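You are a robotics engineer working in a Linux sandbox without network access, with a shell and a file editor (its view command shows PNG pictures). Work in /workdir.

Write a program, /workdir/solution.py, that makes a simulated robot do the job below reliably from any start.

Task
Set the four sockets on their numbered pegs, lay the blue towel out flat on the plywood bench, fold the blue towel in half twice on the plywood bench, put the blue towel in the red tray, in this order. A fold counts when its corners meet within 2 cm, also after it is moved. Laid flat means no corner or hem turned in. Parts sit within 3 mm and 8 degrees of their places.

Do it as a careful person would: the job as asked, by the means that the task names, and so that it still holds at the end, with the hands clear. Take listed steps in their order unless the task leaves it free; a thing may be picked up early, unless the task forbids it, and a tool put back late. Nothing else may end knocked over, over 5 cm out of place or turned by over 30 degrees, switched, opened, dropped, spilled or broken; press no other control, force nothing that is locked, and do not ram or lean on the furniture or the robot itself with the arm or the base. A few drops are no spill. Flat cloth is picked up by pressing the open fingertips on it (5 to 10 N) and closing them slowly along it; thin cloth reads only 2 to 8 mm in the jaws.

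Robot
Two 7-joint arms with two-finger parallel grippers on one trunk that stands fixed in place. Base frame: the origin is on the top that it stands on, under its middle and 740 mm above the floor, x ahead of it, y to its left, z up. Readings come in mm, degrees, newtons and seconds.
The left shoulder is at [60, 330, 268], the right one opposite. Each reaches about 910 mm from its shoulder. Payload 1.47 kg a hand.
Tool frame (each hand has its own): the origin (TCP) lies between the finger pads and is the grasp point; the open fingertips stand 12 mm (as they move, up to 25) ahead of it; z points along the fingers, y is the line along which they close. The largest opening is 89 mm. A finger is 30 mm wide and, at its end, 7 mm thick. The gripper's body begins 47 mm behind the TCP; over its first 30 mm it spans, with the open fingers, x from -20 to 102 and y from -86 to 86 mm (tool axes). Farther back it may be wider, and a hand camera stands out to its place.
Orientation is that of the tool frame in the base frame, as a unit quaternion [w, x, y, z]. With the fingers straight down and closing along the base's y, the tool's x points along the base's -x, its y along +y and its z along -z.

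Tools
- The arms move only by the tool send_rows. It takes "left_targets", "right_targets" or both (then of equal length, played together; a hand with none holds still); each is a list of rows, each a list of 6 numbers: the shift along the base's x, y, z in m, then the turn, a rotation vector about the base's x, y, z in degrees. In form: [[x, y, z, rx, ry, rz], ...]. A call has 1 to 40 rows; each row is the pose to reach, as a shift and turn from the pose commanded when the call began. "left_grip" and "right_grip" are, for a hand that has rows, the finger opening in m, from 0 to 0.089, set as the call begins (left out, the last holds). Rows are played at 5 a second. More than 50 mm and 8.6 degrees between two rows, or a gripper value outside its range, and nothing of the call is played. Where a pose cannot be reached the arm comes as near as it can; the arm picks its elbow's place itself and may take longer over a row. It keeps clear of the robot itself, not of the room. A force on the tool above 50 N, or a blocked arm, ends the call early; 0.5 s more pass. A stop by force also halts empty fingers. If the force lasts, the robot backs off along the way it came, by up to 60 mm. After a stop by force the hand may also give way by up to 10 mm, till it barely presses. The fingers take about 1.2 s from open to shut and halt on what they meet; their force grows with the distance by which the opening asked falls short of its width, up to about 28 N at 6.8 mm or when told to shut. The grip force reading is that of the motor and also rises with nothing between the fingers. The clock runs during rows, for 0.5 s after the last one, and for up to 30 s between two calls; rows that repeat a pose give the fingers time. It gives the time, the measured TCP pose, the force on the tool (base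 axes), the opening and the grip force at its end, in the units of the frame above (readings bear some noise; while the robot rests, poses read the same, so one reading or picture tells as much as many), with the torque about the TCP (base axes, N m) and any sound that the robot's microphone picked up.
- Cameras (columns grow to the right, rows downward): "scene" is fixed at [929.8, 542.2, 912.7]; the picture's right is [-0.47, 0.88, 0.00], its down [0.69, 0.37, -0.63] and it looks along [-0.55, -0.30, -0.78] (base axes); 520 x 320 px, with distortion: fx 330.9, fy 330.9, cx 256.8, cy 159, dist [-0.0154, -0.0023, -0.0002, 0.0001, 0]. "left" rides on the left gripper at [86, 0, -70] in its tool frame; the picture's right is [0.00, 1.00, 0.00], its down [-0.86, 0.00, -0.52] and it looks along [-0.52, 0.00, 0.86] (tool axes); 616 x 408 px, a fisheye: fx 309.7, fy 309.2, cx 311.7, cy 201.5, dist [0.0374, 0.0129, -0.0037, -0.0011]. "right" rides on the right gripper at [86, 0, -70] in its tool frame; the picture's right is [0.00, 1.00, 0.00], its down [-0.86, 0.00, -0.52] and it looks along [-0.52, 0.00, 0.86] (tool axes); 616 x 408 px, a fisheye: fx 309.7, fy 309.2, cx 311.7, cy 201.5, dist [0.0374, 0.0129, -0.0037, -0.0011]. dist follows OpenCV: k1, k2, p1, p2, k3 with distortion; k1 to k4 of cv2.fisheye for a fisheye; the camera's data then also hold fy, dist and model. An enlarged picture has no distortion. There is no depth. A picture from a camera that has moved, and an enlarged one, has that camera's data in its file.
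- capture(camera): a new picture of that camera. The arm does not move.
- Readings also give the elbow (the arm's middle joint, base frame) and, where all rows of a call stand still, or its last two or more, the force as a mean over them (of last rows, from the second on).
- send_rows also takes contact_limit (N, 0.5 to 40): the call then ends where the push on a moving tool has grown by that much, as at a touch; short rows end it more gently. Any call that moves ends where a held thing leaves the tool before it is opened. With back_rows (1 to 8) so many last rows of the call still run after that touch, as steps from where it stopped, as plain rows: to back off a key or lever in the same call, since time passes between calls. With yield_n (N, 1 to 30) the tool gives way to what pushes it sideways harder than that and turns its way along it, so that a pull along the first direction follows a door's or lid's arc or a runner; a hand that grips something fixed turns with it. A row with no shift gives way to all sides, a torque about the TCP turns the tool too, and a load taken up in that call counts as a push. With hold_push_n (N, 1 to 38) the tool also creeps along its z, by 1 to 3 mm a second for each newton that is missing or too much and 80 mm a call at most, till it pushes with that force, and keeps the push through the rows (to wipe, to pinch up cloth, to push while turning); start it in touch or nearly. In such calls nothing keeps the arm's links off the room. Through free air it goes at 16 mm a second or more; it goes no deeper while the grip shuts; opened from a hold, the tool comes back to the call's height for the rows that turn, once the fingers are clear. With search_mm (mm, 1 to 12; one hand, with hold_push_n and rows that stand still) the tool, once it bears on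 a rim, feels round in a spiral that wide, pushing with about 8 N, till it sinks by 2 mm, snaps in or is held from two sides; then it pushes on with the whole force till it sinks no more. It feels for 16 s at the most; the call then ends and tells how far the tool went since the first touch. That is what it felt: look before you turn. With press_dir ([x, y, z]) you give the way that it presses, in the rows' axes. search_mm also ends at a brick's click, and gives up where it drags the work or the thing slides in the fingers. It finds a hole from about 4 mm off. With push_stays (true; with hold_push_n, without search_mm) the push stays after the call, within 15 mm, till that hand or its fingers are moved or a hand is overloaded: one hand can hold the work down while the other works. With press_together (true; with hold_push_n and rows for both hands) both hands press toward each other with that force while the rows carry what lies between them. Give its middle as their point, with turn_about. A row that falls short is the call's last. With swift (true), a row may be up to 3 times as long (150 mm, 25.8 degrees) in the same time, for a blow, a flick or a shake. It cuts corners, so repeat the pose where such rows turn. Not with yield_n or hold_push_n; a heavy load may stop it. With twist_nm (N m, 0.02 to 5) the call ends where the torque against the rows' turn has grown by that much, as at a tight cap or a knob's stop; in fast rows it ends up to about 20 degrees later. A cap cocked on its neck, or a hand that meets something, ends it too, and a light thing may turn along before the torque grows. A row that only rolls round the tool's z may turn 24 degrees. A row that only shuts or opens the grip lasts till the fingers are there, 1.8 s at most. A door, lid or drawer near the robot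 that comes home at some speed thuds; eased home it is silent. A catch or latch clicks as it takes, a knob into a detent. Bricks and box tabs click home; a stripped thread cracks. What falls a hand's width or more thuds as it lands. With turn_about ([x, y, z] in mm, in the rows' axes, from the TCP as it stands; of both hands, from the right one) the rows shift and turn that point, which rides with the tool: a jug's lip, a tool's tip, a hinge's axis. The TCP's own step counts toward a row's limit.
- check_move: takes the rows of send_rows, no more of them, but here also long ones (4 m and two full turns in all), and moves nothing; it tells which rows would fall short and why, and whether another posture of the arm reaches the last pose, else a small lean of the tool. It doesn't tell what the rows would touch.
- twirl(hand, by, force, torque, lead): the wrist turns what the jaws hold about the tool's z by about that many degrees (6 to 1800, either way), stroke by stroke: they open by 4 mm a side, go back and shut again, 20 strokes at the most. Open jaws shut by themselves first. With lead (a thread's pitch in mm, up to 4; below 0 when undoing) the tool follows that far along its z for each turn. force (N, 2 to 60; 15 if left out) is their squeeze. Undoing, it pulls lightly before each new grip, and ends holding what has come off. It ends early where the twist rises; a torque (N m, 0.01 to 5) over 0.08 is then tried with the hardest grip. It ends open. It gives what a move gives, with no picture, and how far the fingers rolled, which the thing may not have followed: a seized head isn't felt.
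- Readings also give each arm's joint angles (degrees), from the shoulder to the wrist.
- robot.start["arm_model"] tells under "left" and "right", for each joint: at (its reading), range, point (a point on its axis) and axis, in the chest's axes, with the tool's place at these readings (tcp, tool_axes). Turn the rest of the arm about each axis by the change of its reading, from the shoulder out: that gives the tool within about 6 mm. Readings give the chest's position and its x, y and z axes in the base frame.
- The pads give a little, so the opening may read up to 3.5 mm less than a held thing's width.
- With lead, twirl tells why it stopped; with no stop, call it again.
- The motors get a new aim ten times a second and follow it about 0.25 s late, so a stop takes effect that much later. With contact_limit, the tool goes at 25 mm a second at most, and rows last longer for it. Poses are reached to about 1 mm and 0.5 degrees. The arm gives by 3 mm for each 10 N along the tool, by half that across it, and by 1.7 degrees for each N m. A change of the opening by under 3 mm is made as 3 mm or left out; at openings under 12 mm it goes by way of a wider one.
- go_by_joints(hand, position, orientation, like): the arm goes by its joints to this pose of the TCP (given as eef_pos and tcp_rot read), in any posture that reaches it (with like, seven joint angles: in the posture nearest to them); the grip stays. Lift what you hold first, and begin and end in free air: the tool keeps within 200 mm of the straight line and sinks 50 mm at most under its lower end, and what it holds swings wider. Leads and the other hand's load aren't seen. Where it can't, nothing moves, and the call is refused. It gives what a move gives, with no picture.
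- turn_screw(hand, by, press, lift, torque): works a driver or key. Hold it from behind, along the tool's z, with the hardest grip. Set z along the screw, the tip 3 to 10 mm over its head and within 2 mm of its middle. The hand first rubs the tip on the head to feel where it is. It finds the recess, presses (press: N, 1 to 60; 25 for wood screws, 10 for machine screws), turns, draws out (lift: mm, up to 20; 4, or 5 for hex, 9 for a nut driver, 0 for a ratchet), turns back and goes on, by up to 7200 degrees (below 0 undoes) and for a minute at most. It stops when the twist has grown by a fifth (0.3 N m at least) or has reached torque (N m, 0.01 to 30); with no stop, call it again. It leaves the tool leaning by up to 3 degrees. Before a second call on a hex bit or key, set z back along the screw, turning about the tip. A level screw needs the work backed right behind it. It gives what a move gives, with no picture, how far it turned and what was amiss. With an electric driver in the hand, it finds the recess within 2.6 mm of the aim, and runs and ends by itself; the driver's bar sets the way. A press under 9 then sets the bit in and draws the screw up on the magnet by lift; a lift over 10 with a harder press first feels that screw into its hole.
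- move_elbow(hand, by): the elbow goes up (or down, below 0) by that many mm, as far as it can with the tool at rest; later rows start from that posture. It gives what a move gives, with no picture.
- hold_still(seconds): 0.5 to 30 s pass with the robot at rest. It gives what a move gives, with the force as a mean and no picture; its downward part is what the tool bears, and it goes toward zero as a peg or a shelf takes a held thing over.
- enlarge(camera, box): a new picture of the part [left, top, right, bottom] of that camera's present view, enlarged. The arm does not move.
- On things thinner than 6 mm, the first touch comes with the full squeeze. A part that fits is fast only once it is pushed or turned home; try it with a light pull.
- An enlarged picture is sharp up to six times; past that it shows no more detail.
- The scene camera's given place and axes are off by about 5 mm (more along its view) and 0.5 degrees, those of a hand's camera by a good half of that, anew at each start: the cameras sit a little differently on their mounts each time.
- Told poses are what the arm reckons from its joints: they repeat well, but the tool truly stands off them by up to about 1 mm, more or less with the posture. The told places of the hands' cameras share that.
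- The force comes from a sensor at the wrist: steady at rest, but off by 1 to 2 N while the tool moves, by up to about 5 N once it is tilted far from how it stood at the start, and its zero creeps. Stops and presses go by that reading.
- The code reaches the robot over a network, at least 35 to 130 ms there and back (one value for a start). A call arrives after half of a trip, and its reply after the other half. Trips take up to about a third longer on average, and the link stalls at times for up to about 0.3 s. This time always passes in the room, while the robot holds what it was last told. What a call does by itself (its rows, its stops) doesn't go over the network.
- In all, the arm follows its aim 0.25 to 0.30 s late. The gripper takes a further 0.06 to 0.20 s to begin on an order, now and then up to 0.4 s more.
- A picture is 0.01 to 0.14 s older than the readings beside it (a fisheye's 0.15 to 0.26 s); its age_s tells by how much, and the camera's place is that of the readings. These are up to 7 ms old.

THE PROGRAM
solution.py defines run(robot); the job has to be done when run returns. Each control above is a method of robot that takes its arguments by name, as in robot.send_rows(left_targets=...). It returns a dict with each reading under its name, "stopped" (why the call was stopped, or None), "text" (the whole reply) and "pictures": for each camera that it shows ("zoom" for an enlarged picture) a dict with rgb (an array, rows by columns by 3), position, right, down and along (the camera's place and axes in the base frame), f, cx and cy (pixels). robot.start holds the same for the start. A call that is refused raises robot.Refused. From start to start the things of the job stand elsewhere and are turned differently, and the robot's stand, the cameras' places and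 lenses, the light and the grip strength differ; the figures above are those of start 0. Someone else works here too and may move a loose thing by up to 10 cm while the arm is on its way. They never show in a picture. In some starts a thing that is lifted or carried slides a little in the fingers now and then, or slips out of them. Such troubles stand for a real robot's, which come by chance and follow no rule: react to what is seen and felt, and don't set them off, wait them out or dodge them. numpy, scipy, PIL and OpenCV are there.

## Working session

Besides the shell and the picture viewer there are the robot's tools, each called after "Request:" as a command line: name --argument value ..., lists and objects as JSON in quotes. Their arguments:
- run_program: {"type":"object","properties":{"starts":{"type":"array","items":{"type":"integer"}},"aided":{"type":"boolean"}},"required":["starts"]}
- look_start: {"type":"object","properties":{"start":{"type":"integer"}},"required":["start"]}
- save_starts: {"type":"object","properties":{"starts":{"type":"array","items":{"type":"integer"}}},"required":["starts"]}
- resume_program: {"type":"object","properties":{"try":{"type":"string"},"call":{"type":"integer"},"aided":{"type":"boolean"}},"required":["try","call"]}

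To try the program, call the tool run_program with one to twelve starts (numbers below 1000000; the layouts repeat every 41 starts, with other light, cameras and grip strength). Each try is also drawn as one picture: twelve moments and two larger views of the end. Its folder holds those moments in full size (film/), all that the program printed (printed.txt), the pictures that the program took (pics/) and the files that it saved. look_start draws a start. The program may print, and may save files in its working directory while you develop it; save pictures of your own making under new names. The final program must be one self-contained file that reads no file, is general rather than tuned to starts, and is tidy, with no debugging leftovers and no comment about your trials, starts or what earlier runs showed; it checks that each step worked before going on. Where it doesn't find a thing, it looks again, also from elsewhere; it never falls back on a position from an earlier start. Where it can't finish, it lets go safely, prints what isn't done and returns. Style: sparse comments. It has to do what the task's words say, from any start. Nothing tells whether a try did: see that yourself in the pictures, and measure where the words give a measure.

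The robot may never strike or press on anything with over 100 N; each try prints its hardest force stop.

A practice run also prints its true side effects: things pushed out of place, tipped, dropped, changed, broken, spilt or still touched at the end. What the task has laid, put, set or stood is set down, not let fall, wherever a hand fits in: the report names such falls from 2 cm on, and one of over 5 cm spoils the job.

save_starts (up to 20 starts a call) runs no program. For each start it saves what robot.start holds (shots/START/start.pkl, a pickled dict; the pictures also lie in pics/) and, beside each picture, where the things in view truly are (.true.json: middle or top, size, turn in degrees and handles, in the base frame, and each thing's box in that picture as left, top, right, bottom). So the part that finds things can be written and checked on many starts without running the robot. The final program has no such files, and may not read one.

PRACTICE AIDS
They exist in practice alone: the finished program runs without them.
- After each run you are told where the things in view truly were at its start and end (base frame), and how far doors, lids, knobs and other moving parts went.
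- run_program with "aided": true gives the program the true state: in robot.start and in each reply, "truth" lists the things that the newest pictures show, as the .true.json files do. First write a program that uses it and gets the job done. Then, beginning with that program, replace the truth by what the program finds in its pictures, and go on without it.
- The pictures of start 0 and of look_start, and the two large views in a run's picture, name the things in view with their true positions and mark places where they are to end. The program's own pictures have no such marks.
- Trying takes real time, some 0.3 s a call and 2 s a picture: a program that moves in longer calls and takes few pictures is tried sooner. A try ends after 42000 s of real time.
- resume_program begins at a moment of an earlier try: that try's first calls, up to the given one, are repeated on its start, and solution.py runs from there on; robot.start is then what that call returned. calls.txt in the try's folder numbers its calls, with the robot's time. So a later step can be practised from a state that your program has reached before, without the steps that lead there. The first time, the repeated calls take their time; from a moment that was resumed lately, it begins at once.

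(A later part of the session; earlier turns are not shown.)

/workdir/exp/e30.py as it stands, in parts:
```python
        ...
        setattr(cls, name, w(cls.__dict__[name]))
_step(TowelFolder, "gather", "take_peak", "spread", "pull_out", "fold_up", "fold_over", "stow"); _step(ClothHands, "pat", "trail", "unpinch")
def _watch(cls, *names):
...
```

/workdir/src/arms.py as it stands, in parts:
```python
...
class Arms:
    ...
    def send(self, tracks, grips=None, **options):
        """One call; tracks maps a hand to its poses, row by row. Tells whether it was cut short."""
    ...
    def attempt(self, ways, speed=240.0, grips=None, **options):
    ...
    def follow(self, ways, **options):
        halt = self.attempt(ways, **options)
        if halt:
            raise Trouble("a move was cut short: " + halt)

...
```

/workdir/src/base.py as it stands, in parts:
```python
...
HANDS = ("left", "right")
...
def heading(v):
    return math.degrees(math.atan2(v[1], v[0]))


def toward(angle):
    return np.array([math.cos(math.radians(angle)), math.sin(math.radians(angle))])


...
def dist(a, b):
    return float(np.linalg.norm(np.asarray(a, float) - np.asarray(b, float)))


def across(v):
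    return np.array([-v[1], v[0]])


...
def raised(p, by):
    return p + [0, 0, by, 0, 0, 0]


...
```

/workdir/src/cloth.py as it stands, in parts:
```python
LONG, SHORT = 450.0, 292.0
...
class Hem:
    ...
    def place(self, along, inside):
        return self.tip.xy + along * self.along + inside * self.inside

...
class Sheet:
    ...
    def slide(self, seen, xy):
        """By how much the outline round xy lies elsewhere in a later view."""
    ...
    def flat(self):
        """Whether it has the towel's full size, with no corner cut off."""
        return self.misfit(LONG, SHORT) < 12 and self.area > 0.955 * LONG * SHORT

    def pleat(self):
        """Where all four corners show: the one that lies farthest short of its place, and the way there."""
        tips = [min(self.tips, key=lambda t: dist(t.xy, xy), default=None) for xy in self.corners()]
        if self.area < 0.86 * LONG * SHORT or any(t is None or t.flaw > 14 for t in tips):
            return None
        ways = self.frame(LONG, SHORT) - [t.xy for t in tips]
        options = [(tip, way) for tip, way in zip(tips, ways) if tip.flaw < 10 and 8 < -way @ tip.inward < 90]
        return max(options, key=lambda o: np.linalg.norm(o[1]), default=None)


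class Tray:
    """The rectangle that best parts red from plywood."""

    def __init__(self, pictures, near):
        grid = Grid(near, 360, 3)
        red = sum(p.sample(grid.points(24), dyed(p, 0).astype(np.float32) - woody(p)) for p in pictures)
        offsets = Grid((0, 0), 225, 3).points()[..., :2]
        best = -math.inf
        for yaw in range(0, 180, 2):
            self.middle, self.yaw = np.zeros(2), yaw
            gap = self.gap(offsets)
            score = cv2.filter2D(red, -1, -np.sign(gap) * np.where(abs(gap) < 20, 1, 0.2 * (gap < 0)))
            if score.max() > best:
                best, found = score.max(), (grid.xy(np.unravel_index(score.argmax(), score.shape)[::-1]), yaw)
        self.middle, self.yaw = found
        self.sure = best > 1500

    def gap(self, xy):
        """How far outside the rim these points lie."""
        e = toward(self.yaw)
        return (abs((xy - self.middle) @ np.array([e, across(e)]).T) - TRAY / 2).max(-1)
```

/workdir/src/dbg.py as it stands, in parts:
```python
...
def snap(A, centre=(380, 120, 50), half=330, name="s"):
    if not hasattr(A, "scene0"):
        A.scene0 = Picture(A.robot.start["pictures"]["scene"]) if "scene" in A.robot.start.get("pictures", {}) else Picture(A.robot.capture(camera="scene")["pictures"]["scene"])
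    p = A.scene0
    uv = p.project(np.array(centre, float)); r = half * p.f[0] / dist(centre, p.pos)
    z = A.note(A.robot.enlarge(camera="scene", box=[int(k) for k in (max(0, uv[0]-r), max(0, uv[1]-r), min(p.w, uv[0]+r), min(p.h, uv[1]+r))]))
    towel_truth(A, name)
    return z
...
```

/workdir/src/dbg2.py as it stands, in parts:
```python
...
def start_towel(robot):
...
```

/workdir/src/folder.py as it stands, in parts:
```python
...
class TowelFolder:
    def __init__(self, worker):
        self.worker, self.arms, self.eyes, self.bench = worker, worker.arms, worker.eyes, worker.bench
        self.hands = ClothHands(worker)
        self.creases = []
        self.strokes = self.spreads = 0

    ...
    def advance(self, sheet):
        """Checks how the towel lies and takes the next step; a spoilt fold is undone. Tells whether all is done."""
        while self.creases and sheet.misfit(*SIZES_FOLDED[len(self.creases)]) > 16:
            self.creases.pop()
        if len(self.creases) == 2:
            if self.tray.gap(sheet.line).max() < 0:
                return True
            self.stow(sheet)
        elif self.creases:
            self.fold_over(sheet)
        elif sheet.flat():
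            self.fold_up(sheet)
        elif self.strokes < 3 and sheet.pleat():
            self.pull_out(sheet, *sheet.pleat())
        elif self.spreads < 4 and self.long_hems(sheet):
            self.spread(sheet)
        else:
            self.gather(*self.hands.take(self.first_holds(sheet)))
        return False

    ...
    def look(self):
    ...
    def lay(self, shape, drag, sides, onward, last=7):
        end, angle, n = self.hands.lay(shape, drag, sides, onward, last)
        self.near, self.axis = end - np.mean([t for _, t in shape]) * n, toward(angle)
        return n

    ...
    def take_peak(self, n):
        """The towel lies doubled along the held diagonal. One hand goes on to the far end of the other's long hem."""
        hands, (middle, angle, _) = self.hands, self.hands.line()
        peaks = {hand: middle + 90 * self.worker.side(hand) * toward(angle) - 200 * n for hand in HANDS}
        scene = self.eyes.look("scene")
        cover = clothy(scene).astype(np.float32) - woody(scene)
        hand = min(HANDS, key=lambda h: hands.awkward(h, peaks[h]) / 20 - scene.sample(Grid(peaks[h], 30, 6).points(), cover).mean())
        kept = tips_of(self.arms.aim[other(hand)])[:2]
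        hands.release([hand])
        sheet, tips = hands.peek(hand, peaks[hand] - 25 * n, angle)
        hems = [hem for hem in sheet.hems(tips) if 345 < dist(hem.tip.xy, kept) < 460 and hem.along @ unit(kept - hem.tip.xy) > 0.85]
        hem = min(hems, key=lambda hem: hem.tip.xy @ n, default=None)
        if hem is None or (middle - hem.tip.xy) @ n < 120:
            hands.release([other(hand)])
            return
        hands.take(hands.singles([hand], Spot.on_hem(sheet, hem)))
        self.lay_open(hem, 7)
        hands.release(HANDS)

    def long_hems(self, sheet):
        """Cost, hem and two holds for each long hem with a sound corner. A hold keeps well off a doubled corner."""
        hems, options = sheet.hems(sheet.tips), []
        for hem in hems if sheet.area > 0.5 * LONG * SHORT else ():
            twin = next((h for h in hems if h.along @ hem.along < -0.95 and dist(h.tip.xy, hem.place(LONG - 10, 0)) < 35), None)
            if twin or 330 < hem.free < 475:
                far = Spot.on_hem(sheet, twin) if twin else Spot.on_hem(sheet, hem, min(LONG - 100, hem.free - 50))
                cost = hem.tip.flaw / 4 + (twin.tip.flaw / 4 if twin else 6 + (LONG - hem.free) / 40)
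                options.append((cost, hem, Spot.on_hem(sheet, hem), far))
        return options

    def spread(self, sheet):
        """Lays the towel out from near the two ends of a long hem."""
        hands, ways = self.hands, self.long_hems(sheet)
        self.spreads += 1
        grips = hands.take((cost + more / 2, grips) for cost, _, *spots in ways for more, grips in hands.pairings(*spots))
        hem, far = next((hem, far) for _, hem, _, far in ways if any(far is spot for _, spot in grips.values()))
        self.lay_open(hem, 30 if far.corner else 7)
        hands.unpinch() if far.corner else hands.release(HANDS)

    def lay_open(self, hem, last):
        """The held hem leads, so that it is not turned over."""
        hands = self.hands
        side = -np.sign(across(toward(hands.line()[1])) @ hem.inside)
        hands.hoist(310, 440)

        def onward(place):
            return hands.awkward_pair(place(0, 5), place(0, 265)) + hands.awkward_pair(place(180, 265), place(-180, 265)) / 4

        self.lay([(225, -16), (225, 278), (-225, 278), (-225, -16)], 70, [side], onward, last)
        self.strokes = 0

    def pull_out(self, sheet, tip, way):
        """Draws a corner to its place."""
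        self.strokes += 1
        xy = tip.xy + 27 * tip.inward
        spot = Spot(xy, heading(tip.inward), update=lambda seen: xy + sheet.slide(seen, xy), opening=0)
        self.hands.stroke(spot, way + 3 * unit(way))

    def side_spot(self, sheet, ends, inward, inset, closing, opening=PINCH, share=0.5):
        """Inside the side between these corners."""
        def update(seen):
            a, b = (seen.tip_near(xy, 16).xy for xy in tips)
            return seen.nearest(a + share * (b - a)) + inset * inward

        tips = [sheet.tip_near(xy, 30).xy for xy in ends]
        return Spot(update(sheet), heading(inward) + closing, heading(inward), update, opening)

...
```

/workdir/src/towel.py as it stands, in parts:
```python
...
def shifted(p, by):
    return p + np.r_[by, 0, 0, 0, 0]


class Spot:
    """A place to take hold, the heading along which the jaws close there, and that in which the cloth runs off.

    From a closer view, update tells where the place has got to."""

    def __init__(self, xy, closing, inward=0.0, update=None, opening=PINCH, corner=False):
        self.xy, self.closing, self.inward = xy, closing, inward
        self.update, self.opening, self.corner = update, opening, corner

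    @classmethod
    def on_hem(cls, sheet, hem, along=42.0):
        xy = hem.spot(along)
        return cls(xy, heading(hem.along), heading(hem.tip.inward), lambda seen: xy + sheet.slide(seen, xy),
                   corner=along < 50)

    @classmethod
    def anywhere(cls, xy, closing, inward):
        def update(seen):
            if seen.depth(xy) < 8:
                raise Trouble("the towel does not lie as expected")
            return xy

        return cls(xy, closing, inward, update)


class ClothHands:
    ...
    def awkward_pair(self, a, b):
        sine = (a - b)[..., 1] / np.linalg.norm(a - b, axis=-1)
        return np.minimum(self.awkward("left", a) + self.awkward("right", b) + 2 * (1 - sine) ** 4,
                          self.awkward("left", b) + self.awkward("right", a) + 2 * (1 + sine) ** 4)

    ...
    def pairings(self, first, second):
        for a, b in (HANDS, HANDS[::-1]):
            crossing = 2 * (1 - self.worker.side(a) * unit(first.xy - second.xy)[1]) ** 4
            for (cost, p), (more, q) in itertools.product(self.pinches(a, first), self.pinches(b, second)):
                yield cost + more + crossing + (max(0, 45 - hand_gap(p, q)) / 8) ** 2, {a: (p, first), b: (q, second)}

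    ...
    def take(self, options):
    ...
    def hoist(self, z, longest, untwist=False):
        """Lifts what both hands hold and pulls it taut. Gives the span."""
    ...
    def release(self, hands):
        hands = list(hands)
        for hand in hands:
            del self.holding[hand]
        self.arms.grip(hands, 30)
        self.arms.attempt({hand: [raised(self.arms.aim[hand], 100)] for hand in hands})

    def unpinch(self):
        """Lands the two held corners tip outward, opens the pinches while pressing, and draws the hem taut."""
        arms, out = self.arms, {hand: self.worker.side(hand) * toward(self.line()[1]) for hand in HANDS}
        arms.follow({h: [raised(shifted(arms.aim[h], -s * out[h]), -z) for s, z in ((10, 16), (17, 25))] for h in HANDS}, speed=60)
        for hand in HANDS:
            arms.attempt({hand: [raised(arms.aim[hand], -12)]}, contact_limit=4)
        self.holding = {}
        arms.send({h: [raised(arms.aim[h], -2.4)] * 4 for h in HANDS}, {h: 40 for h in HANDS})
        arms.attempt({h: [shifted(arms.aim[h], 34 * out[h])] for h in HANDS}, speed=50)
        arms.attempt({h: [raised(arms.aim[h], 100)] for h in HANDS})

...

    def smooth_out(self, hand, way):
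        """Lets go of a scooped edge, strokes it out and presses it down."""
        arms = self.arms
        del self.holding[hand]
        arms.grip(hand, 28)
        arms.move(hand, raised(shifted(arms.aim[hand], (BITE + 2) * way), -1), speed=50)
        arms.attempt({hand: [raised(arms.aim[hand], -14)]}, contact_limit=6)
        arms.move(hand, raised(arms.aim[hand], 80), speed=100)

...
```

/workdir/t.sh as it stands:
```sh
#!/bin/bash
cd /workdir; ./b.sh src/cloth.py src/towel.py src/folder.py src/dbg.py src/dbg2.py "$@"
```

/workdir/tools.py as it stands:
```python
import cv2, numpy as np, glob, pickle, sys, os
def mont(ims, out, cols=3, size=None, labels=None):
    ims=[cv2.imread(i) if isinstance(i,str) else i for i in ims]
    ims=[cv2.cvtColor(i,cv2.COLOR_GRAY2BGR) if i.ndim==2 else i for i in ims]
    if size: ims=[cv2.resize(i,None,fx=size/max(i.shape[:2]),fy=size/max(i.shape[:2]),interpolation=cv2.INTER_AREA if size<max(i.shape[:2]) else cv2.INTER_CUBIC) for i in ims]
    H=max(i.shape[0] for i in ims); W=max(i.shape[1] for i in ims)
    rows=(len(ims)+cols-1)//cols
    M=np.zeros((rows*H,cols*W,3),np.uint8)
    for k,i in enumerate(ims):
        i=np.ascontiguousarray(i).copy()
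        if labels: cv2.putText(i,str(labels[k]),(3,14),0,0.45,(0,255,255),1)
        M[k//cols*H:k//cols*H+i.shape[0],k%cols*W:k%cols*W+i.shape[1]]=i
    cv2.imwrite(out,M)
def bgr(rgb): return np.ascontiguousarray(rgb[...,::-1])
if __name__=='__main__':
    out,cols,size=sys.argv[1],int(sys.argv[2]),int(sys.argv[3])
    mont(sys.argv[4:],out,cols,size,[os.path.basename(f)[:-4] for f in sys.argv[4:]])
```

```bash
cd /workdir && cat src/dbg.py src/dbg2.py src/eyes.py src/bench.py; cat z.sh lg.sh b.sh; sed -n 1,120p src/sockets.py
```

```text
import pickle, time
np.set_printoptions(suppress=True, precision=1, linewidth=250)
_n = [0]
_log = open("log.txt", "a")
def log(*a):
    print(*a, file=_log, flush=True)
def keep(name, obj):
    _n[0] += 1
    if isinstance(obj, Picture):
        obj = obj.data
    pickle.dump(obj, open(f"{_n[0]:03d}_{name}.pkl", "wb"))
def truth(A, word):
    return [t for t in A.now.get("truth", []) if word in t["name"]]
def brief(A, hand, tag=""):
    log(tag, hand[0], "t", A.now["t"], A.pos(hand), A.aim[hand][3:].round(), "F", A.force(hand), "w", A.width(hand), A.now[hand+"_grip_force"], "q", A.joints(hand).round().astype(int), "ez", A.now[hand+"_elbow"][2])
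def towel_truth(A, tag=""):
    for t in truth(A, "towel"):
        log(tag, "towel", np.array(t["own_corners"]).astype(int).tolist(), t["lies_open"], t["top_z"])
def snap(A, centre=(380, 120, 50), half=330, name="s"):
    if not hasattr(A, "scene0"):
        A.scene0 = Picture(A.robot.start["pictures"]["scene"]) if "scene" in A.robot.start.get("pictures", {}) else Picture(A.robot.capture(camera="scene")["pictures"]["scene"])
    p = A.scene0
    uv = p.project(np.array(centre, float)); r = half * p.f[0] / dist(centre, p.pos)
    z = A.note(A.robot.enlarge(camera="scene", box=[int(k) for k in (max(0, uv[0]-r), max(0, uv[1]-r), min(p.w, uv[0]+r), min(p.h, uv[1]+r))]))
    towel_truth(A, name)
    return z
def corners(A):
    return np.array(truth(A, "towel")[0]["own_corners"])
def bench_xy(A, u, v):
    b = [t for t in A.robot.start["truth"] if "bench" in t["name"]][0]
    e = toward(b["yaw"])
    return np.array(b["top"][:2]) + u*e + v*across(e)
_take = Eyes.take
def _keep_take(self, hand, box=None):
    P = _take(self, hand, box); A = self.arms
    if hand == "scene":
        keep("scene", dict(P.data, truth=A.now.get("truth"), hand=hand, t=A.now["t"], error=self.error.get(hand), wood=self.wood.get(hand))); return P
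    keep(hand + ("_zoom" if box else ""), dict(P.data, truth=A.now.get("truth"), tcp=A.pos(hand), aim=A.aim[hand].copy(), hand=hand, width=A.width(hand), t=A.now["t"], error=self.error.get(hand), wood=self.wood.get(hand)))
    return P
Eyes.take = _keep_take
def _fmt(v):
    if isinstance(v, Socket): return f"S{v.k}({v.foot.round(1)} tilt {v.tilt:.1f} yaw {v.yaw():.1f})"
    if isinstance(v, Rail): return f"Rail({v.middle.round(1)} {v.yaw:.1f} {v.lift:.1f})"
    if isinstance(v, (Picture,)): return "P"
    if isinstance(v, np.ndarray): return str(v.round(1)) if v.size < 13 else "arr"
    if isinstance(v, (list, tuple)): return "(" + ", ".join(_fmt(x) for x in v[:8]) + ")"
    if isinstance(v, dict): return "{" + ", ".join(f"{k}: {_fmt(x)}" for k, x in v.items()) + "}"
    if isinstance(v, float): return f"{v:.2f}"
    return str(v)[:110] if isinstance(v, (str, int, bool, np.generic, type(None))) else type(v).__name__
_A = []
def trace(cls, *names, args=True):
    for name in names:
        def wrap_(f, name=name):
            def g(*a, **k):
                t0 = time.process_time()
                r = f(*a, **k)
                log(f"[{_A[0].now['t'] if _A else 0} #{_n[0]} cpu{time.process_time()-t0:.1f}] {name}", _fmt(a[1:]) if args else "", "->", _fmt(r))
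                return r
            return g
        f = cls.__dict__[name]
        setattr(cls, name, staticmethod(wrap_(f.__func__)) if isinstance(f, staticmethod) else wrap_(f))
_init = Arms.__init__
def _init2(self, robot):
    _A.append(self); _init(self, robot)
    self.robot = _Spy(robot)
_why = [""]
class _Spy:
    def __init__(self, robot): self._r = robot
    def __getattr__(self, k): return getattr(self._r, k)
    def check_move(self, **k):
        r = self._r.check_move(**k); t = r["text"]; _why[0] = t[t.find("(") + 1:][:70].replace("\n", " "); return r
Arms.__init__ = _init2
_send = Arms.send
def _send2(self, tracks, grips=None, **o):
    r = _send(self, tracks, grips, **o)
    if r or o or grips:
        for h in tracks: brief(self, h, f"   {'HALT ' + r[:150] if r else ''} {grips or ''} {o or ''}")
    for h in tracks:
        if self.now[h + "_elbow"][2] < 330: log("LOW ELBOW", h, self.now[h + "_elbow"], self.joints(h))
    return r
Arms.send = _send2
_possible = Arms.possible
def _possible2(self, ways):
    r = _possible(self, ways)
    if not r: log("   impossible", {h: _fmt(w[-1]) for h, w in ways.items()}, _why[0])
    return r
Arms.possible = _possible2
trace(SocketSetter, "choose", "held", "look_from", "locate")
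trace(Socket, "find"); trace(Rail, "refined", args=False)
def gaps(A, tag=""):
    if not truth(A, "towel"): return
    C = corners(A); log(tag, "T", C.astype(int).tolist(), truth(A, "towel")[0]["lies_open"], truth(A, "towel")[0]["top_z"], "01,23,03,12,02,13:", [round(dist(C[i], C[j])) for i, j in ((0, 1), (2, 3), (0, 3), (1, 2), (0, 2), (1, 3))])
_f0 = _fmt
def _fmt(v):
    if isinstance(v, Tip): return f"Tip({v.xy.round()} a{v.angle:.0f} f{v.flaw:.0f})"
    if isinstance(v, Sheet): return f"Sheet(area {v.area / 1314:.1f} box {dist(*v.box[:2]):.0f}x{dist(*v.box[1:3]):.0f} hid {len(v.hidden)} {' '.join(_fmt(t)[3:] for t in v.tips)})"
    if isinstance(v, Hem): return f"Hem({v.tip.xy.round()} {heading(v.along):.0f} free {v.free:.0f})"
    if isinstance(v, Tray): return f"Tray({v.middle.round()} {v.yaw} {v.sure})"
    return _f0(v)
_look = TowelFolder.look
def _look2(self):
    s = _look(self); log(f"[{self.arms.now['t']} #{_n[0]}] LOOK", _fmt(s), "misfit", [round(s.misfit(*d)) for d in ((450, 292), (292, 225), (225, 146))]); gaps(self.arms); return s
TowelFolder.look = _look2
_tray = Tray.__init__
def _tray2(self, *a):
    _tray(self, *a); log("TRAY", _fmt(self), [(t["top"], t["yaw"]) for t in truth(_A[0], "tray") if "top" in t])
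Tray.__init__ = _tray2
SNAP = [True]
def _snapper(cls, name, z=80):
    f = cls.__dict__[name]
    def g(self, *a, **k):
        r = f(self, *a, **k)
        if SNAP[0]: snap(self.arms, (*self.centre, z), 380)
        return r
    setattr(cls, name, g)
trace(ClothHands, "lay", "take", "hoist", "peek", args=False); trace(Arms, "unwind")
_pk = ClothHands.peek
def _pk2(self, *a):
    r = _pk(self, *a); gaps(self.arms, "   PEEK"); return r
ClothHands.peek = _pk2
def start_towel(robot):
    W = Worker(robot); B = W.bench; F = TowelFolder(W)
    for h in HANDS: W.arms.withdraw(h, 120)
    sv = W.survey
    def survey(views):
        P = sv(views)
        if B.rail is None:
            b = [t for t in W.arms.now["truth"] if "bench" in t["name"]][0]; e = toward(b["yaw"])
            B.rail = Rail(np.array(b["top"][:2]) - 402 * e - 140 * across(e), b["yaw"] + 90)
            B.sockets = {k: Socket(k, at(B.rail.peg(k), 12)) for k in range(4)}
        return P
    W.survey = survey
    F.begin()
    return F
trace(ClothHands, "find_end", args=False)
def raw(A, hand, half=45, point=None):
    rot = A.rot(hand); q = rot.inv().apply((tips_of(A.aim[hand]) if point is None else point) - A.pos(hand)) - CAMERA_AT
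    c = CAMERA_AXES @ q; r = math.hypot(*c[:2]); uv = c[:2] / r * math.atan2(r, c[2]) * 312 + [310, 202]; k = min(200, max(52, half * 310 / np.linalg.norm(q)))
    uv = np.clip(uv, k, [616 - k, 408 - k])
    if A.moving: A.wait(0.5)
    A.note(A.robot.enlarge(camera=hand, box=[int(v) for v in (uv[0] - k, uv[1] - k, uv[0] + k, uv[1] + k)]))
def quick(robot):
    W = Worker(robot); H = ClothHands(W); return W.arms, H
CAMERA_AT = np.array([86.3, 0.0, -69.1])
CAMERA_AXES = np.array([[0.0, 1.0, 0.0], [-0.8559, 0.0, -0.5172], [-0.5172, 0.0, 0.8559]])
# Outline of an open finger as the hand's camera sees it: from, to, inward (tool axes).
FINGER_EDGES = (((-11.2, 44.4, 11.3), (9.7, 44.4, 11.3), (0, 0, -1)),
                ((-14.2, 44.4, 8.3), (-14.2, 44.4, -18.7), (1, 0, 0)),
                ((16.4, 47.5, 9.8), (16.4, 49.5, 9.8), (0, 0, -1)),
                ((16.4, 50.9, 7.8), (16.4, 50.9, -0.2), (0, -1, 0)))


def tint(rgb):
    """Red and blue against green, on a log scale, so that shade drops out."""
    logs = np.log(np.asarray(rgb, np.float32) + 6)
    return logs[..., ::2] - logs[..., 1:2]


def wood_colour(pictures):
    """The commonest yellowish colour of the top that the robot stands on."""
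    spots = Grid((150, 0), (130, 260), 6).points()
    pixels = np.concatenate([p.sample(spots, cv2.blur(p.rgb, (3, 3)))[p.shows(spots)] for p in pictures])
    pixels = pixels[(pixels.max(1) > 50) & (tint(pixels)[:, 1] < -0.2)]
    tints = tint(pixels)
    middle = np.median(tints, 0)
    for radius in (0.15, 0.1, 0.08):
        near = np.linalg.norm(tints - middle, axis=1) < radius
        middle = np.median(tints[near], 0)
    return np.median(pixels[near], 0)


def mount_error(pictures):
    """How the camera sits on its mount, from the outline of the open fingers."""
    view = pictures[0].placed(CAMERA_AT, CAMERA_AXES)
    image = -60 * np.log(np.mean([p.rgb.max(2) for p in pictures], 0).astype(np.float32) + 10)
    points, along, inward = [], [], []
    for mirror, (a, b, into) in itertools.product(np.array([[1.0, 1, 1], [1, -1, 1]]), FINGER_EDGES):
        points += list(np.linspace(a, b, 7) * mirror)
        along += [unit(np.subtract(b, a)) * mirror] * 7
        inward += [into * mirror] * 7
    points, along, inward = map(np.array, (points, along, inward))
    error = np.zeros(4)
    for span in (8, 6, 3, 1.5, 1):
        found, normal, step = edge_hits(view.nudged(error), image, points, along, inward, span)

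        def misfit(e):
            return ((view.nudged(e).project(points) - found) * normal).sum(1) * (step > 2)

        error = optimize.least_squares(misfit, error, loss="cauchy", f_scale=max(span / 3, 0.4)).x
    return error


class Eyes:
    """Pictures from the hands, with the mount corrected and the colours taken relative to the plywood."""

    def __init__(self, arms):
        self.arms = arms
        self.error, self.wood, self.lens = {}, {}, {}

    def take(self, hand, box=None):
        if self.arms.moving:
            self.arms.wait(0.5)
        robot = self.arms.robot
        reply = robot.capture(camera=hand) if box is None else robot.enlarge(camera=hand, box=box)
        return Picture(self.arms.note(reply)["pictures"][hand if box is None else "zoom"])

    def learn(self, hand, pictures):
        self.error[hand] = mount_error(pictures)
        self.wood[hand] = wood_colour(pictures)
        self.lens[hand] = pictures[0]

    def learn_scene(self):
        self.error["scene"], self.wood["scene"] = np.zeros(4), wood_colour([self.take("scene")])

    def develop(self, hand, picture):
        picture = picture.nudged(self.error[hand])
        smooth = cv2.GaussianBlur(picture.rgb.astype(np.float32), (0, 0), 0.7)
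        picture.light = picture.rgb * (100 / self.wood[hand]).astype(np.float32)
        picture.tint = tint(smooth) - tint(self.wood[hand])
        return picture

    def look(self, hand):
        return self.develop(hand, self.take(hand))

    def zoom(self, hand, point, half):
        rot = self.arms.rot(hand)
        view = self.lens[hand].placed(self.arms.pos(hand) + rot.apply(CAMERA_AT), rot.apply(CAMERA_AXES))
        reach = min(max(52, half * view.f[0] / dist(point, view.pos)), 200)
        u, v = np.clip(view.nudged(self.error[hand]).project(point), reach, [view.w - reach, view.h - reach])
        return self.develop(hand, self.take(hand, [int(k) for k in (u - reach, v - reach, u + reach, v + reach)]))
class Bench:
    """What is known to stand on the bench, as seen from above."""

    def __init__(self):
        self.grid = Grid((350, 0), (750, 1000), 5)
        self.rail, self.sockets = None, {}

    def votes(self, pictures, kind, z):
        """In how many pictures each cell at height z is of that kind."""
        points, total = self.grid.points(z), 0
        for picture in pictures:
            steep = np.linalg.norm(points[..., :2] - picture.pos[:2], axis=2) < 1.9 * (picture.pos[2] - z)
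            total = total + steep * picture.sample(points, kind(picture).astype(np.float32))
        return total

    def draw(self, pictures):
        wood = self.votes(pictures, woody, 0) > 0.6
        self.wood = ndimage.binary_opening(wood, np.ones((3, 3)))
        labels = ndimage.label(self.wood)[0]
        self.wood = (np.bincount(labels.ravel()) > 400)[labels] & self.wood
        box = cv2.boxPoints(cv2.minAreaRect(cv2.findNonZero(self.wood.astype(np.uint8))))
        self.top = cv2.fillConvexPoly(np.zeros(wood.shape, np.uint8), box.round().astype(np.int32), 1) > 0
        self.corners = self.grid.xy(box)
        self.wall = self.backboard(pictures)
        self.cloth = self.largest((self.votes(pictures, clothy, 10) > 0.6) & ~wood)
        self.tray = self.largest((self.votes(pictures, lambda p: dyed(p, 0), 15) > 0.6) & ~wood)
        self.relief = ndimage.grey_dilation(np.maximum(130.0 * self.wall, 30.0 * self.tray), 3)

    def backboard(self, pictures):
        """All that lies beyond the side on which blue paint stands."""
        def blue(side):
            line = np.linspace(at(side[0], 50), at(side[1], 50), 60)[None]
            seen = np.concatenate([p.sample(line, p.tint)[p.shows(line)] @ [-1, 1] > 0.7 for p in pictures])
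            return (seen.sum() + 1) / (len(seen) + 2)

        a, b = max(zip(self.corners, np.roll(self.corners, -1, 0)), key=blue)
        return (self.grid.points()[..., :2] - a) @ unit(a + b - 2 * self.corners.mean(0)) > -10

    def largest(self, mask):
        """The largest broad patch that lies within the plywood's outline."""
        labels = ndimage.label(ndimage.binary_opening(mask & self.top, np.ones((5, 5))))[0]
        return ndimage.binary_fill_holes(labels == 1 + np.argmax(np.bincount(labels.ravel(), minlength=2)[1:]))

    def lookup(self, raster, xy):
        cells = np.clip(np.rint(self.grid.cells(xy)).astype(int), 0, np.array(raster.shape[::-1]) - 1)
        return raster[cells[..., 1], cells[..., 0]]

    def height(self, xy, without=None, margin=2.0, cloth=55.0):
        top = np.maximum(self.lookup(self.relief, xy), RAIL_TOP * (self.rail.gap(xy) < margin))
        top = np.maximum(top, cloth * self.lookup(self.cloth, xy))
        discs = [(self.rail.peg(k), 7, PEG_TOP) for k in range(4)] + [(np.zeros(2), 50, 125)]
        for k, socket in self.sockets.items():
            if k != without:
                z = socket.middle[2] + (LENGTH / 2 if socket.tilt < 30 else socket.radius)
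                discs += [(socket.middle[:2] + d * socket.axis[:2], socket.radius + 0.5, z) for d in (-14, 0, 14)]
        centres, radii, heights = (np.array(v) for v in zip(*discs))
        inside = ((xy[..., None, :] - centres) ** 2).sum(-1) < (radii + margin) ** 2
        return np.maximum(top, (inside * heights).max(-1))

    def candidates(self, pictures, k):
        """Where the k-th socket may be, likeliest first."""
        spots = []
        ring = 38 * np.array([toward(a) for a in range(0, 360, 20)])
        for picture in pictures:
            for xy, area, _ in marks(picture, k, 10):
                if (dist(xy, self.rail.tag(k)) > 16 and self.lookup(self.wood, xy + ring).mean() > 0.25
                        and not self.lookup(self.tray, xy)):
                    weight = min(area, 150) * (0.1 if self.lookup(self.cloth, xy) else 1)
                    spots.append((xy - 0.6 * RADII[k] * unit(picture.pos[:2] - xy), weight))
        found = []
        while spots:
            support = [sum(w for b, w in spots if dist(a, b) < 20) for a, _ in spots]
            middle = spots[int(np.argmax(support))][0]
            near = [spot for spot in spots if dist(spot[0], middle) < 20]
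            found.append(np.average([xy for xy, _ in near], 0, [w for _, w in near]))
            spots = [spot for spot in spots if dist(spot[0], middle) > 35]
        return found

    def clearing(self, k, near):
        """Open places on the bench, roomy and close ones first."""
        cells = self.grid.points()[::6, ::6, :2].reshape(-1, 2)
        filled = ndimage.binary_closing(self.wood, np.ones((11, 11)))
        room = self.lookup(ndimage.distance_transform_edt(filled) * self.grid.step, cells)
        room = np.minimum(room, self.rail.gap(cells))
        for j, socket in self.sockets.items():
            if j != k:
                room = np.minimum(room, np.linalg.norm(cells - socket.middle[:2], axis=1) - 20)
        worth = 5 * np.minimum(room, 80) - np.linalg.norm(cells - near, axis=1) - 5 * np.maximum(130 - cells[:, 0], 0)
        places = []
        for i in np.argsort(-worth):
            if room[i] > 45 and len(places) < 6 and all(dist(cells[i], p) > 70 for p in places):
                places.append(cells[i])
        return places
#!/bin/bash
# z.sh cols size : zooms of the newest run
cd /workdir; d=${3:-$(ls -d runs/* | tail -1)}; ./lg.sh $d; python3 tools.py tmp/m.png $1 $2 $(ls $d/pics/*zoom.png) ${LAST:+$(ls $d/pics/*.png | tail -1)}
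#!/bin/bash
# compact log of the newest (or given) run
cd /workdir; d=${1:-$(ls -d runs/* | tail -1)}
grep -v "^s towel" $d/log.txt | sed -E 's/HALT stopped in row [0-9]+ \((left|right) hand\): the force on the tool changed.*\{.contact_limit.: [0-9.]+\}/TOUCH/; s/ q \[.*//; s/, .press_dir.: \[0, 0, -1\]//; s/01,23,03,12,02,13://; s/ +/ /g' | grep -E "${G:-.}" | uniq | cut -c1-${W:-170} | tail -${TAIL:-40}
#!/bin/bash
cd /workdir; ./mk.sh src/base.py src/arms.py src/edges.py src/eyes.py src/things.py src/bench.py src/sockets.py "$@"
TRAVEL = 170.0
GRIP_Z = 36.0
PITCHES = (0, -12, -24, -34, 14)
# Where a hand stands (x, y, z, yaw) to see the bench; the right hand's is the mirror image.
VIEWS = ((330, 520, 400, -90), (480, 220, 360, 0), (330, 260, 400, 90))
MORE_VIEWS = ((420, 200, 260, -70), (300, 150, 230, 0), (520, 330, 300, 50), (240, 570, 260, 90))


class Worker:
    def __init__(self, robot):
        self.arms = Arms(robot)
        self.eyes = Eyes(self.arms)
        self.bench = Bench()

    def side(self, hand):
        return 1 if hand == "left" else -1

    def park(self, hand):
        """Out of the way, in a plain posture."""
        arms, side = self.arms, self.side(hand)
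        rest = pose((200, 620 * side), 300, 60 * side)
        if dist(arms.aim[hand], rest) > 5 and not arms.astray(hand):
            arms.withdraw(hand, 110)
            arms.attempt({hand: arms.way(hand, rest, TRAVEL)})
        if dist(arms.aim[hand], rest) > 5 or arms.astray(hand):
            arms.unwind(hand, rest, [-64, -32, 0, 134, 0, 78, 0])
        if dist(arms.aim[hand], rest) > 5:
            arms.unwind(hand, pose(arms.shoulder[hand][:2] + [330, 0], 320, 0), [0, -10, 0, 120, 0, 60, 0])
            arms.attempt({hand: arms.way(hand, rest, TRAVEL)})

    def survey(self, views):
        arms, shots = self.arms, {h: [] for h in HANDS}
        for x, y, z, yaw in views:
            ways = {}
            for hand in HANDS:
                xy = (x, y * self.side(hand))
                goal = pose(xy, z, yaw * self.side(hand), 12 * arms.outward(hand, xy))
                ways[hand] = [arms.here(hand, z=max(arms.aim[hand][2], 230)), goal]
            arms.attempt(ways, grips={h: OPEN for h in HANDS})
            for hand in HANDS:
                shots[hand].append(self.eyes.take(hand))
        for hand in HANDS:
            if hand not in self.eyes.error:
                self.eyes.learn(hand, shots[hand])
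        return [self.eyes.develop(hand, shot) for hand in HANDS for shot in shots[hand]]


class SocketSetter:
    def __init__(self, worker):
        self.worker, self.arms, self.eyes, self.bench = worker, worker.arms, worker.eyes, worker.bench
        self.seated = set()
        self.busy = None
        self.spoilt, self.blind, self.missing = [], [], []

    def set_all(self):
        bench = self.bench
        pictures = self.worker.survey(VIEWS)
        bench.rail = Rail.spot(pictures)
        if bench.rail is None:
            pictures += self.worker.survey(MORE_VIEWS)
            bench.rail = Rail.spot(pictures)
        if bench.rail is None:
            raise Trouble("the pegs were not found")
        bench.draw(pictures)
        self.pictures = pictures
        for k in range(4):
            for xy in bench.candidates(pictures, k)[:1]:
                bench.sockets[k] = Socket(k, at(xy, 0))
        self.measure_rail()
        order = sorted(range(4), key=lambda k: -dist(bench.sockets[k].foot[:2], bench.rail.middle) if k in bench.sockets else 0)
        for k in 12 * order:
            if k not in self.seated and self.missing.count(k) < 2:
                try:
                    self.step(k)
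                except Trouble:
                    if self.busy:
                        self.worker.park(self.busy)
                    self.busy = None
        if len(self.seated) < 4:
            raise Trouble("not on its peg: socket " + ", ".join(str(SIZES[k]) for k in range(4) if k not in self.seated))

    def step(self, k):
        """Finds the socket and brings it one move nearer to its peg."""
        socket = self.locate(k)
        if socket is None:
            self.missing.append(k)
            return
        self.bench.sockets[k] = socket
        if self.sits(socket):
            self.seated.add(k)
            return
        lying = socket.tilt > 45
        for moves in (self.standing_up, self.rolling_out) if lying else (self.onto_peg, self.passing_on):
            plan = self.choose(socket, moves(socket))
            if plan:
                self.transfer(socket, *plan, to_peg=moves == self.onto_peg)
                return
        raise Trouble("no way to take the socket")

    def sits(self, socket):
        return (dist(socket.foot[:2], self.bench.rail.peg(socket.k)) < 3.5 and socket.tilt < 5
                and abs(socket.foot[2] - RAIL_TOP) < 2.5)

    def use(self, hand):
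        self.worker.park(other(hand))
        if self.arms.astray(hand):
            self.worker.park(hand)
        self.busy = hand

    def switching(self, hand):
        return 0.8 if self.busy == other(hand) else 0.0

    def look_from(self, xy, z, then=None, opening=OPEN):
        """Brings a hand over xy, best one that also reaches the next place."""
        arms, options = self.arms, []
        for hand in HANDS:
            onward = 0 if then is None else min(
                [9.0] + [arms.strain(hand, pitched(then, 48, arms.azimuth(hand, then), p)) for p in PITCHES])
            own = []
            for turn, pitch, back in itertools.product(range(-120, 121, 30), PITCHES[:4], (0, 40)):
```

```bash
cd /workdir && ls runs | tail -20; ls runs/071_start1* ; grep -n "" runs/071_start1*/calls.txt | tail -70 | cut -c1-150
```

```text
063_start0
064_start0
065_start0
065_start1
065_start12
065_start13
065_start17
065_start2
065_start21
065_start26
065_start3
065_start38
065_start6
065_start7
066_start1
067_start1
068_start1
069_start1
070_start1
071_start1
001_left.pkl
002_right.pkl
003_left.pkl
004_right.pkl
005_left.pkl
006_right.pkl
007_scene.pkl
008_left.pkl
009_left.pkl
010_left.pkl
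011_right.pkl
012_left.pkl
013_left.pkl
014_right.pkl
015_left.pkl
016_left.pkl
017_left.pkl
018_right.pkl
019_left.pkl
020_left.pkl
calls.txt
film
film.png
log.txt
pics
printed.txt
solution.py
357:357 520.2 s enlarge
358:358 521.3 s send_rows
359:359 522.4 s send_rows
360:360 523.5 s send_rows
361:361 525.0 s send_rows
362:362 526.0 s send_rows
363:363 527.0 s hold_still
364:364 527.1 s enlarge
365:365 527.1 s enlarge
366:366 528.4 s send_rows
367:367 529.4 s send_rows
368:368 534.4 s go_by_joints
369:369 535.4 s send_rows
370:370 538.9 s go_by_joints
371:371 538.9 s check_move
372:372 542.5 s send_rows
373:373 543.5 s hold_still
374:374 543.6 s capture
375:375 543.8 s check_move
376:376 547.4 s send_rows
377:377 551.4 s send_rows
378:378 552.4 s hold_still
379:379 552.5 s capture
380:380 553.4 s send_rows
381:381 555.4 s send_rows
382:382 557.0 s send_rows
383:383 559.6 s send_rows
384:384 560.6 s hold_still
385:385 560.7 s capture
386:386 561.6 s send_rows
387:387 563.6 s send_rows
388:388 565.1 s send_rows
389:389 570.9 s send_rows
390:390 571.0 s check_move
391:391 574.0 s send_rows
392:392 575.2 s send_rows
393:393 575.3 s enlarge
394:394 575.6 s check_move
395:395 579.7 s send_rows
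396:396 580.7 s hold_still
397:397 585.7 s send_rows
398:398 586.8 s hold_still
399:399 586.8 s enlarge
400:400 586.9 s enlarge
401:401 588.7 s send_rows
402:402 589.8 s hold_still
403:403 589.8 s enlarge
404:404 589.9 s enlarge
405:405 591.7 s send_rows
406:406 592.8 s hold_still
407:407 592.8 s enlarge
408:408 592.9 s enlarge
409:409 593.9 s send_rows
410:410 594.9 s send_rows
411:411 596.3 s send_rows
412:412 597.4 s send_rows
413:413 598.5 s hold_still
414:414 598.5 s enlarge
415:415 598.6 s enlarge
416:416 599.8 s send_rows
417:417 603.5 s send_rows
418:418 603.6 s check_move
419:419 607.2 s send_rows
420:420 608.2 s hold_still
421:421 608.3 s capture
422:422 612.1 s go_by_joints
423:423 612.1 s check_move
424:424 616.5 s send_rows
425:425 617.6 s hold_still
426:426 617.6 s capture
```

```bash
cd /workdir && cp src/towel.py old/towel3.py && cp src/folder.py old/folder3.py && cp src/cloth.py old/cloth3.py && python3 - <<'EOF'
import re
def sub(path, old, new, n=1):
    s = open(path).read()
    assert s.count(old) >= 1, (path, old[:60])
    open(path, "w").write(s.replace(old, new, n))
def cut(path, start, end):
    s = open(path).read(); i = s.index(start); j = s.index(end, i)
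    open(path, "w").write(s[:i] + s[j:])
T, F, C = "src/towel.py", "src/folder.py", "src/cloth.py"
sub(T, '''    @classmethod
    def anywhere(''', '''    @classmethod
    def on_corner(cls, sheet, tip):
        xy = tip.xy + 38 * tip.inward
        return cls(xy, heading(tip.inward), heading(tip.inward), lambda seen: xy + sheet.slide(seen, xy), corner=True)

    @classmethod
    def anywhere(''')
cut(T, "    def unpinch(self):", "    def smooth_out(")
sub(T, "    def smooth_out(", '''    def unpinch(self, n):
        """Lands the two held corners tip outward, draws them taut and opens the pinches while pressing."""
        arms, line = self.arms, toward(self.line()[1])

        def moved(*steps):
            return {hand: [raised(shifted(arms.aim[hand], out * self.worker.side(hand) * line + on * n), up)
                           for out, on, up in steps] for hand in HANDS}

        arms.follow(moved((-10, -3, -13), (-17, -5, -21), (-3, 13, -21)), speed=60)
        for hand in HANDS:
            arms.attempt({hand: [raised(arms.aim[hand], -12)]}, contact_limit=4)
        self.holding = {}
        arms.send(moved(*[(0, 0, -2.4)] * 4), {hand: 40 for hand in HANDS})
        arms.attempt(moved((14, 14, 0)), speed=60)
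        arms.attempt(moved((0, 0, 100)))

    def smooth_out(''')
cut(C, "    def pleat(self):", "\nclass Tray")
s = open(C).read().replace("* LONG * SHORT\n\n\nclass", "* LONG * SHORT\n\n\nclass"); open(C, "w").write(s)
cut(F, "    def pull_out(", "    def side_spot(")
sub(F, '''        elif self.strokes < 3 and sheet.pleat():
            self.pull_out(sheet, *sheet.pleat())
''', "")
sub(F, "self.strokes = self.spreads = 0", "self.spreads = 0")
cut(F, "    def long_hems(", "    def side_spot(")
sub(F, "    def side_spot(", '''    def long_hems(self, sheet):
        """Cost, hem and two holds for each long hem with a sound corner. A hold keeps well off a doubled corner."""
        hems, options = sheet.hems(sheet.tips, 13), []
        for hem in hems if sheet.area > 0.5 * LONG * SHORT else ():
            twin = next((h for h in hems if h.along @ hem.along < -0.95 and dist(h.tip.xy, hem.place(LONG - 5, 0)) < 30), None)
            if twin:
                cost = (hem.tip.flaw + twin.tip.flaw + abs(dist(hem.tip.xy, twin.tip.xy) - LONG)) / 3
                options.append((cost, hem, Spot.on_corner(sheet, hem.tip), Spot.on_corner(sheet, twin.tip)))
            elif hem.tip.flaw < 10 and 330 < hem.free < 475:
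                far = Spot.on_hem(sheet, hem, min(LONG - 100, hem.free - 50))
                options.append((hem.tip.flaw / 3 + 15 + (LONG - hem.free) / 40, hem, Spot.on_corner(sheet, hem.tip), far))
        return options

    def spread(self, sheet):
        """Lays the towel out from near the two ends of a long hem."""
        hands, ways = self.hands, self.long_hems(sheet)
        self.spreads += 1
        grips = hands.take((cost + more / 2, grips) for cost, _, *spots in ways for more, grips in hands.pairings(*spots))
        hem, far = next((hem, far) for _, hem, _, far in ways if any(far is spot for _, spot in grips.values()))
        self.lay_open(hem, far.corner)

    def lay_open(self, hem, neatly):
        """The held hem leads, so that it is not turned over."""
        hands = self.hands
        side = -np.sign(across(toward(hands.line()[1])) @ hem.inside)
        hands.hoist(310, 440)

        def onward(place):
            return hands.awkward_pair(place(0, -25), place(0, 250)) + hands.awkward_pair(place(190, 235), place(-190, 235)) / 4

        n = self.lay([(225, -35), (225, 262), (-225, 262), (-225, -35)], 70, [side], onward, 26 if neatly else 7)
        hands.unpinch(n) if neatly else hands.release(HANDS)

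    def side_spot(''')
sub(F, '''        self.lay_open(hem, 7)
        hands.release(HANDS)
''', '''        self.lay_open(hem, False)
''')
sub("exp/e30.py", '"pull_out", ', "")
EOF
tail -30 src/cloth.py | head -12; grep -n "pleat\|stroke" src/*.py; cat > exp/e45.py <<'EOF'
def run(robot):
    F = start_towel(robot); A = F.arms
    for k in range(5):
        s = F.look(); snap(A, (*s.middle, 10), 260)
        if F.advance(s): break
EOF
./t.sh exp/e30.py exp/e45.py
```

```text
        local = (self.line - frame.mean(0)) @ np.array([unit(frame[1] - frame[0]), unit(frame[3] - frame[0])]).T
        rim = (abs(local) - [length / 2, width / 2]).max(1)
        return float(max(np.linalg.norm(frame - self.corners(), axis=1).max(), abs(rim).max()))

    def flat(self):
        """Whether it has the towel's full size, with no corner cut off."""
        return self.misfit(LONG, SHORT) < 12 and self.area > 0.955 * LONG * SHORT


class Tray:
    """The rectangle that best parts red from plywood."""

src/towel.py:335:        """Lets go of a scooped edge, strokes it out and presses it down."""
```

Request:
resume_program --try "071_start1" --call 367 --aided true

```text
start 1: the program ran to its end; ended at 1093 s after 311 calls; force stops 0; side effects: none; picture: runs/072_start1/film.png
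truly, at the start (base frame, mm): thirteen millimetre socket middle [214.0, 53.0, 19.0], turned 105.0 degrees; seventeen millimetre socket middle [307.0, 3.0, 19.0], turned -24.0 degrees; nineteen millimetre socket middle [269.0, -128.0, 19.0], turned 45.0 degrees; twenty-four millimetre socket middle [165.0, 97.0, 19.0], turned -89.0 degrees; blue towel middle [378.0, 228.0, 15.0], its own corners [[322.0, 214.0, 1.0], [474.0, 193.0, 1.0], [456.0, 256.0, 13.0], [237.0, 257.0, 1.0]], 25% lying open; plywood bench top [318.0, 247.0, 0.0], turned 45.0 degrees; red tray top [630.0, 457.0, 4.0], turned 27.0 degrees; red tray middle [630.0, 457.0, 15.0], turned 27.0 degrees
truly, at the end (base frame, mm): thirteen millimetre socket middle [188.0, -191.0, 31.0], turned 135.0 degrees; seventeen millimetre socket middle [151.0, -154.0, 31.0], turned -45.0 degrees; nineteen millimetre socket middle [115.0, -117.0, 31.0], turned 45.0 degrees; twenty-four millimetre socket middle [78.0, -80.0, 31.0], turned -45.0 degrees; blue towel middle [405.0, 74.0, 5.0], its own corners [[324.0, -159.0, 9.0], [572.0, 146.0, 1.0], [365.0, 336.0, 8.0], [444.0, 9.0, 1.0]], 57% lying open; plywood bench top [318.0, 247.0, 0.0], turned 45.0 degrees; red tray top [630.0, 457.0, 4.0], turned 27.0 degrees; red tray middle [630.0, 457.0, 15.0], turned 27.0 degrees
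```

```bash
cd /workdir && G="STEP|LOOK|TROUBLE| T " TAIL=70 W=220 ./z.sh 4 330
```

```text
[558.7 #9] LOOK Sheet(area 99.7 box 455x296 hid 0 ([607. 183.] a89 f5) ([386. 366.] a97 f4) ([101. 26.] a91 f4) ([ 318. -152.] a92 f8)) misfit [9, 86, 133]
 T [[94, 22, 1], [383, 373, 2], [610, 185, 1], [317, -151, 9]] 1.0 9.0 [455, 446, 282, 295, 541, 528]
[558.7 #9] STEP fold_up
[616.3 #12] LOOK Sheet(area 51.1 box 300x230 hid 0 ([ 306. -199.] a87 f2) ([473. -55.] a91 f4) ([288. 171.] a91 f6) ([114. 30.] a87 f3)) misfit [88, 6, 55]
 T [[278, 168, 3], [287, 171, 6], [477, -55, 1], [470, -52, 1]] 0.51 13.0 [10, 8, 292, 295, 299, 289]
[616.3 #12] STEP fold_over
[647.8 #14] LOOK Sheet(area 25.5 box 232x159 hid 0 ([ 306. -201.] a88 f2) ([482. -78.] a95 f7) ([393. 45.] a88 f5) ([ 220. -104.] a90 f4)) misfit [151, 67, 12]
 T [[437, -39, 31], [486, -77, 2], [479, -55, 1], [472, -53, 1]] 0.26 33.0 [68, 7, 48, 23, 54, 28]
[647.8 #14] STEP stow
[702.1 #17] LOOK Sheet(area 33.3 box 297x218 hid 0 ([695. 268.] a72 f12) ([774. 408.] a91 f1) ([646. 587.] a94 f6) ([573. 317.] a135 f22) ([615. 288.] a176 f35)) misfit [154, 74, 74]
 T [[636, 588, 5], [645, 590, 6], [571, 350, 5], [620, 352, 15]] 0.32 51.0 [9, 50, 237, 251, 247, 239]
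[712.7 #18] STEP gather
[712.7 #18] STEP trail
 PEEK T [[374, 469, 165], [405, 135, 4], [323, 76, 10], [399, 373, 1]] 0.26 193.0 [372, 307, 192, 101, 426, 238]
[731.9 #19] STEP trail
 PEEK T [[426, 387, 177], [336, 143, 5], [319, 102, 1], [363, 370, 1]] 0.28 193.0 [312, 272, 188, 45, 352, 229]
[771.1 #21] STEP trail
 PEEK T [[293, 4, 1], [403, -195, 261], [400, -281, -16], [162, 26, 1]] 0.33 261.0 [345, 389, 133, 290, 305, 418]
[823.2 #23] STEP take_peak
 PEEK T [[490, 305, 1], [249, -12, 2], [446, 56, 8], [375, 374, 1]] 0.5 27.0 [398, 326, 134, 208, 253, 406]
[886.9 #27] LOOK Sheet(area 46.0 box 405x261 hid 0 ([345. -87.] a52 f19) ([565. 48.] a91 f4) ([318. 367.] a74 f18) ([292. 341.] a95 f20)) misfit [174, 133, 126]
 T [[342, 196, 2], [368, -85, 5], [566, 46, 10], [332, 312, 4]] 0.47 33.0 [282, 354, 116, 237, 270, 399]
[907.3 #28] STEP gather
[907.3 #28] STEP trail
 PEEK T [[368, 244, 3], [422, 423, 1], [380, 460, 190], [394, 224, 7]] 0.21 194.0 [187, 299, 33, 197, 286, 201]
[925.2 #29] STEP trail
 PEEK T [[322, 132, 1], [373, 318, 16], [412, 387, 195], [281, 206, 13]] 0.25 197.0 [193, 288, 85, 196, 333, 145]
[948.1 #30] STEP trail
 PEEK T [[273, 84, 1], [366, 417, 1], [410, 428, 188], [356, 200, 1]] 0.33 196.0 [346, 300, 143, 192, 415, 217]
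[989.9 #32] STEP trail
 PEEK T [[416, -222, 215], [210, -172, 8], [195, -19, 13], [434, -232, 17]] 0.25 259.0 [296, 320, 199, 154, 362, 232]
[1054.8 #34] STEP take_peak
 PEEK T [[203, -7, 4], [494, 229, 4], [349, 472, 7], [378, 97, 7]] 0.58 29.0 [375, 376, 204, 283, 501, 176]
```

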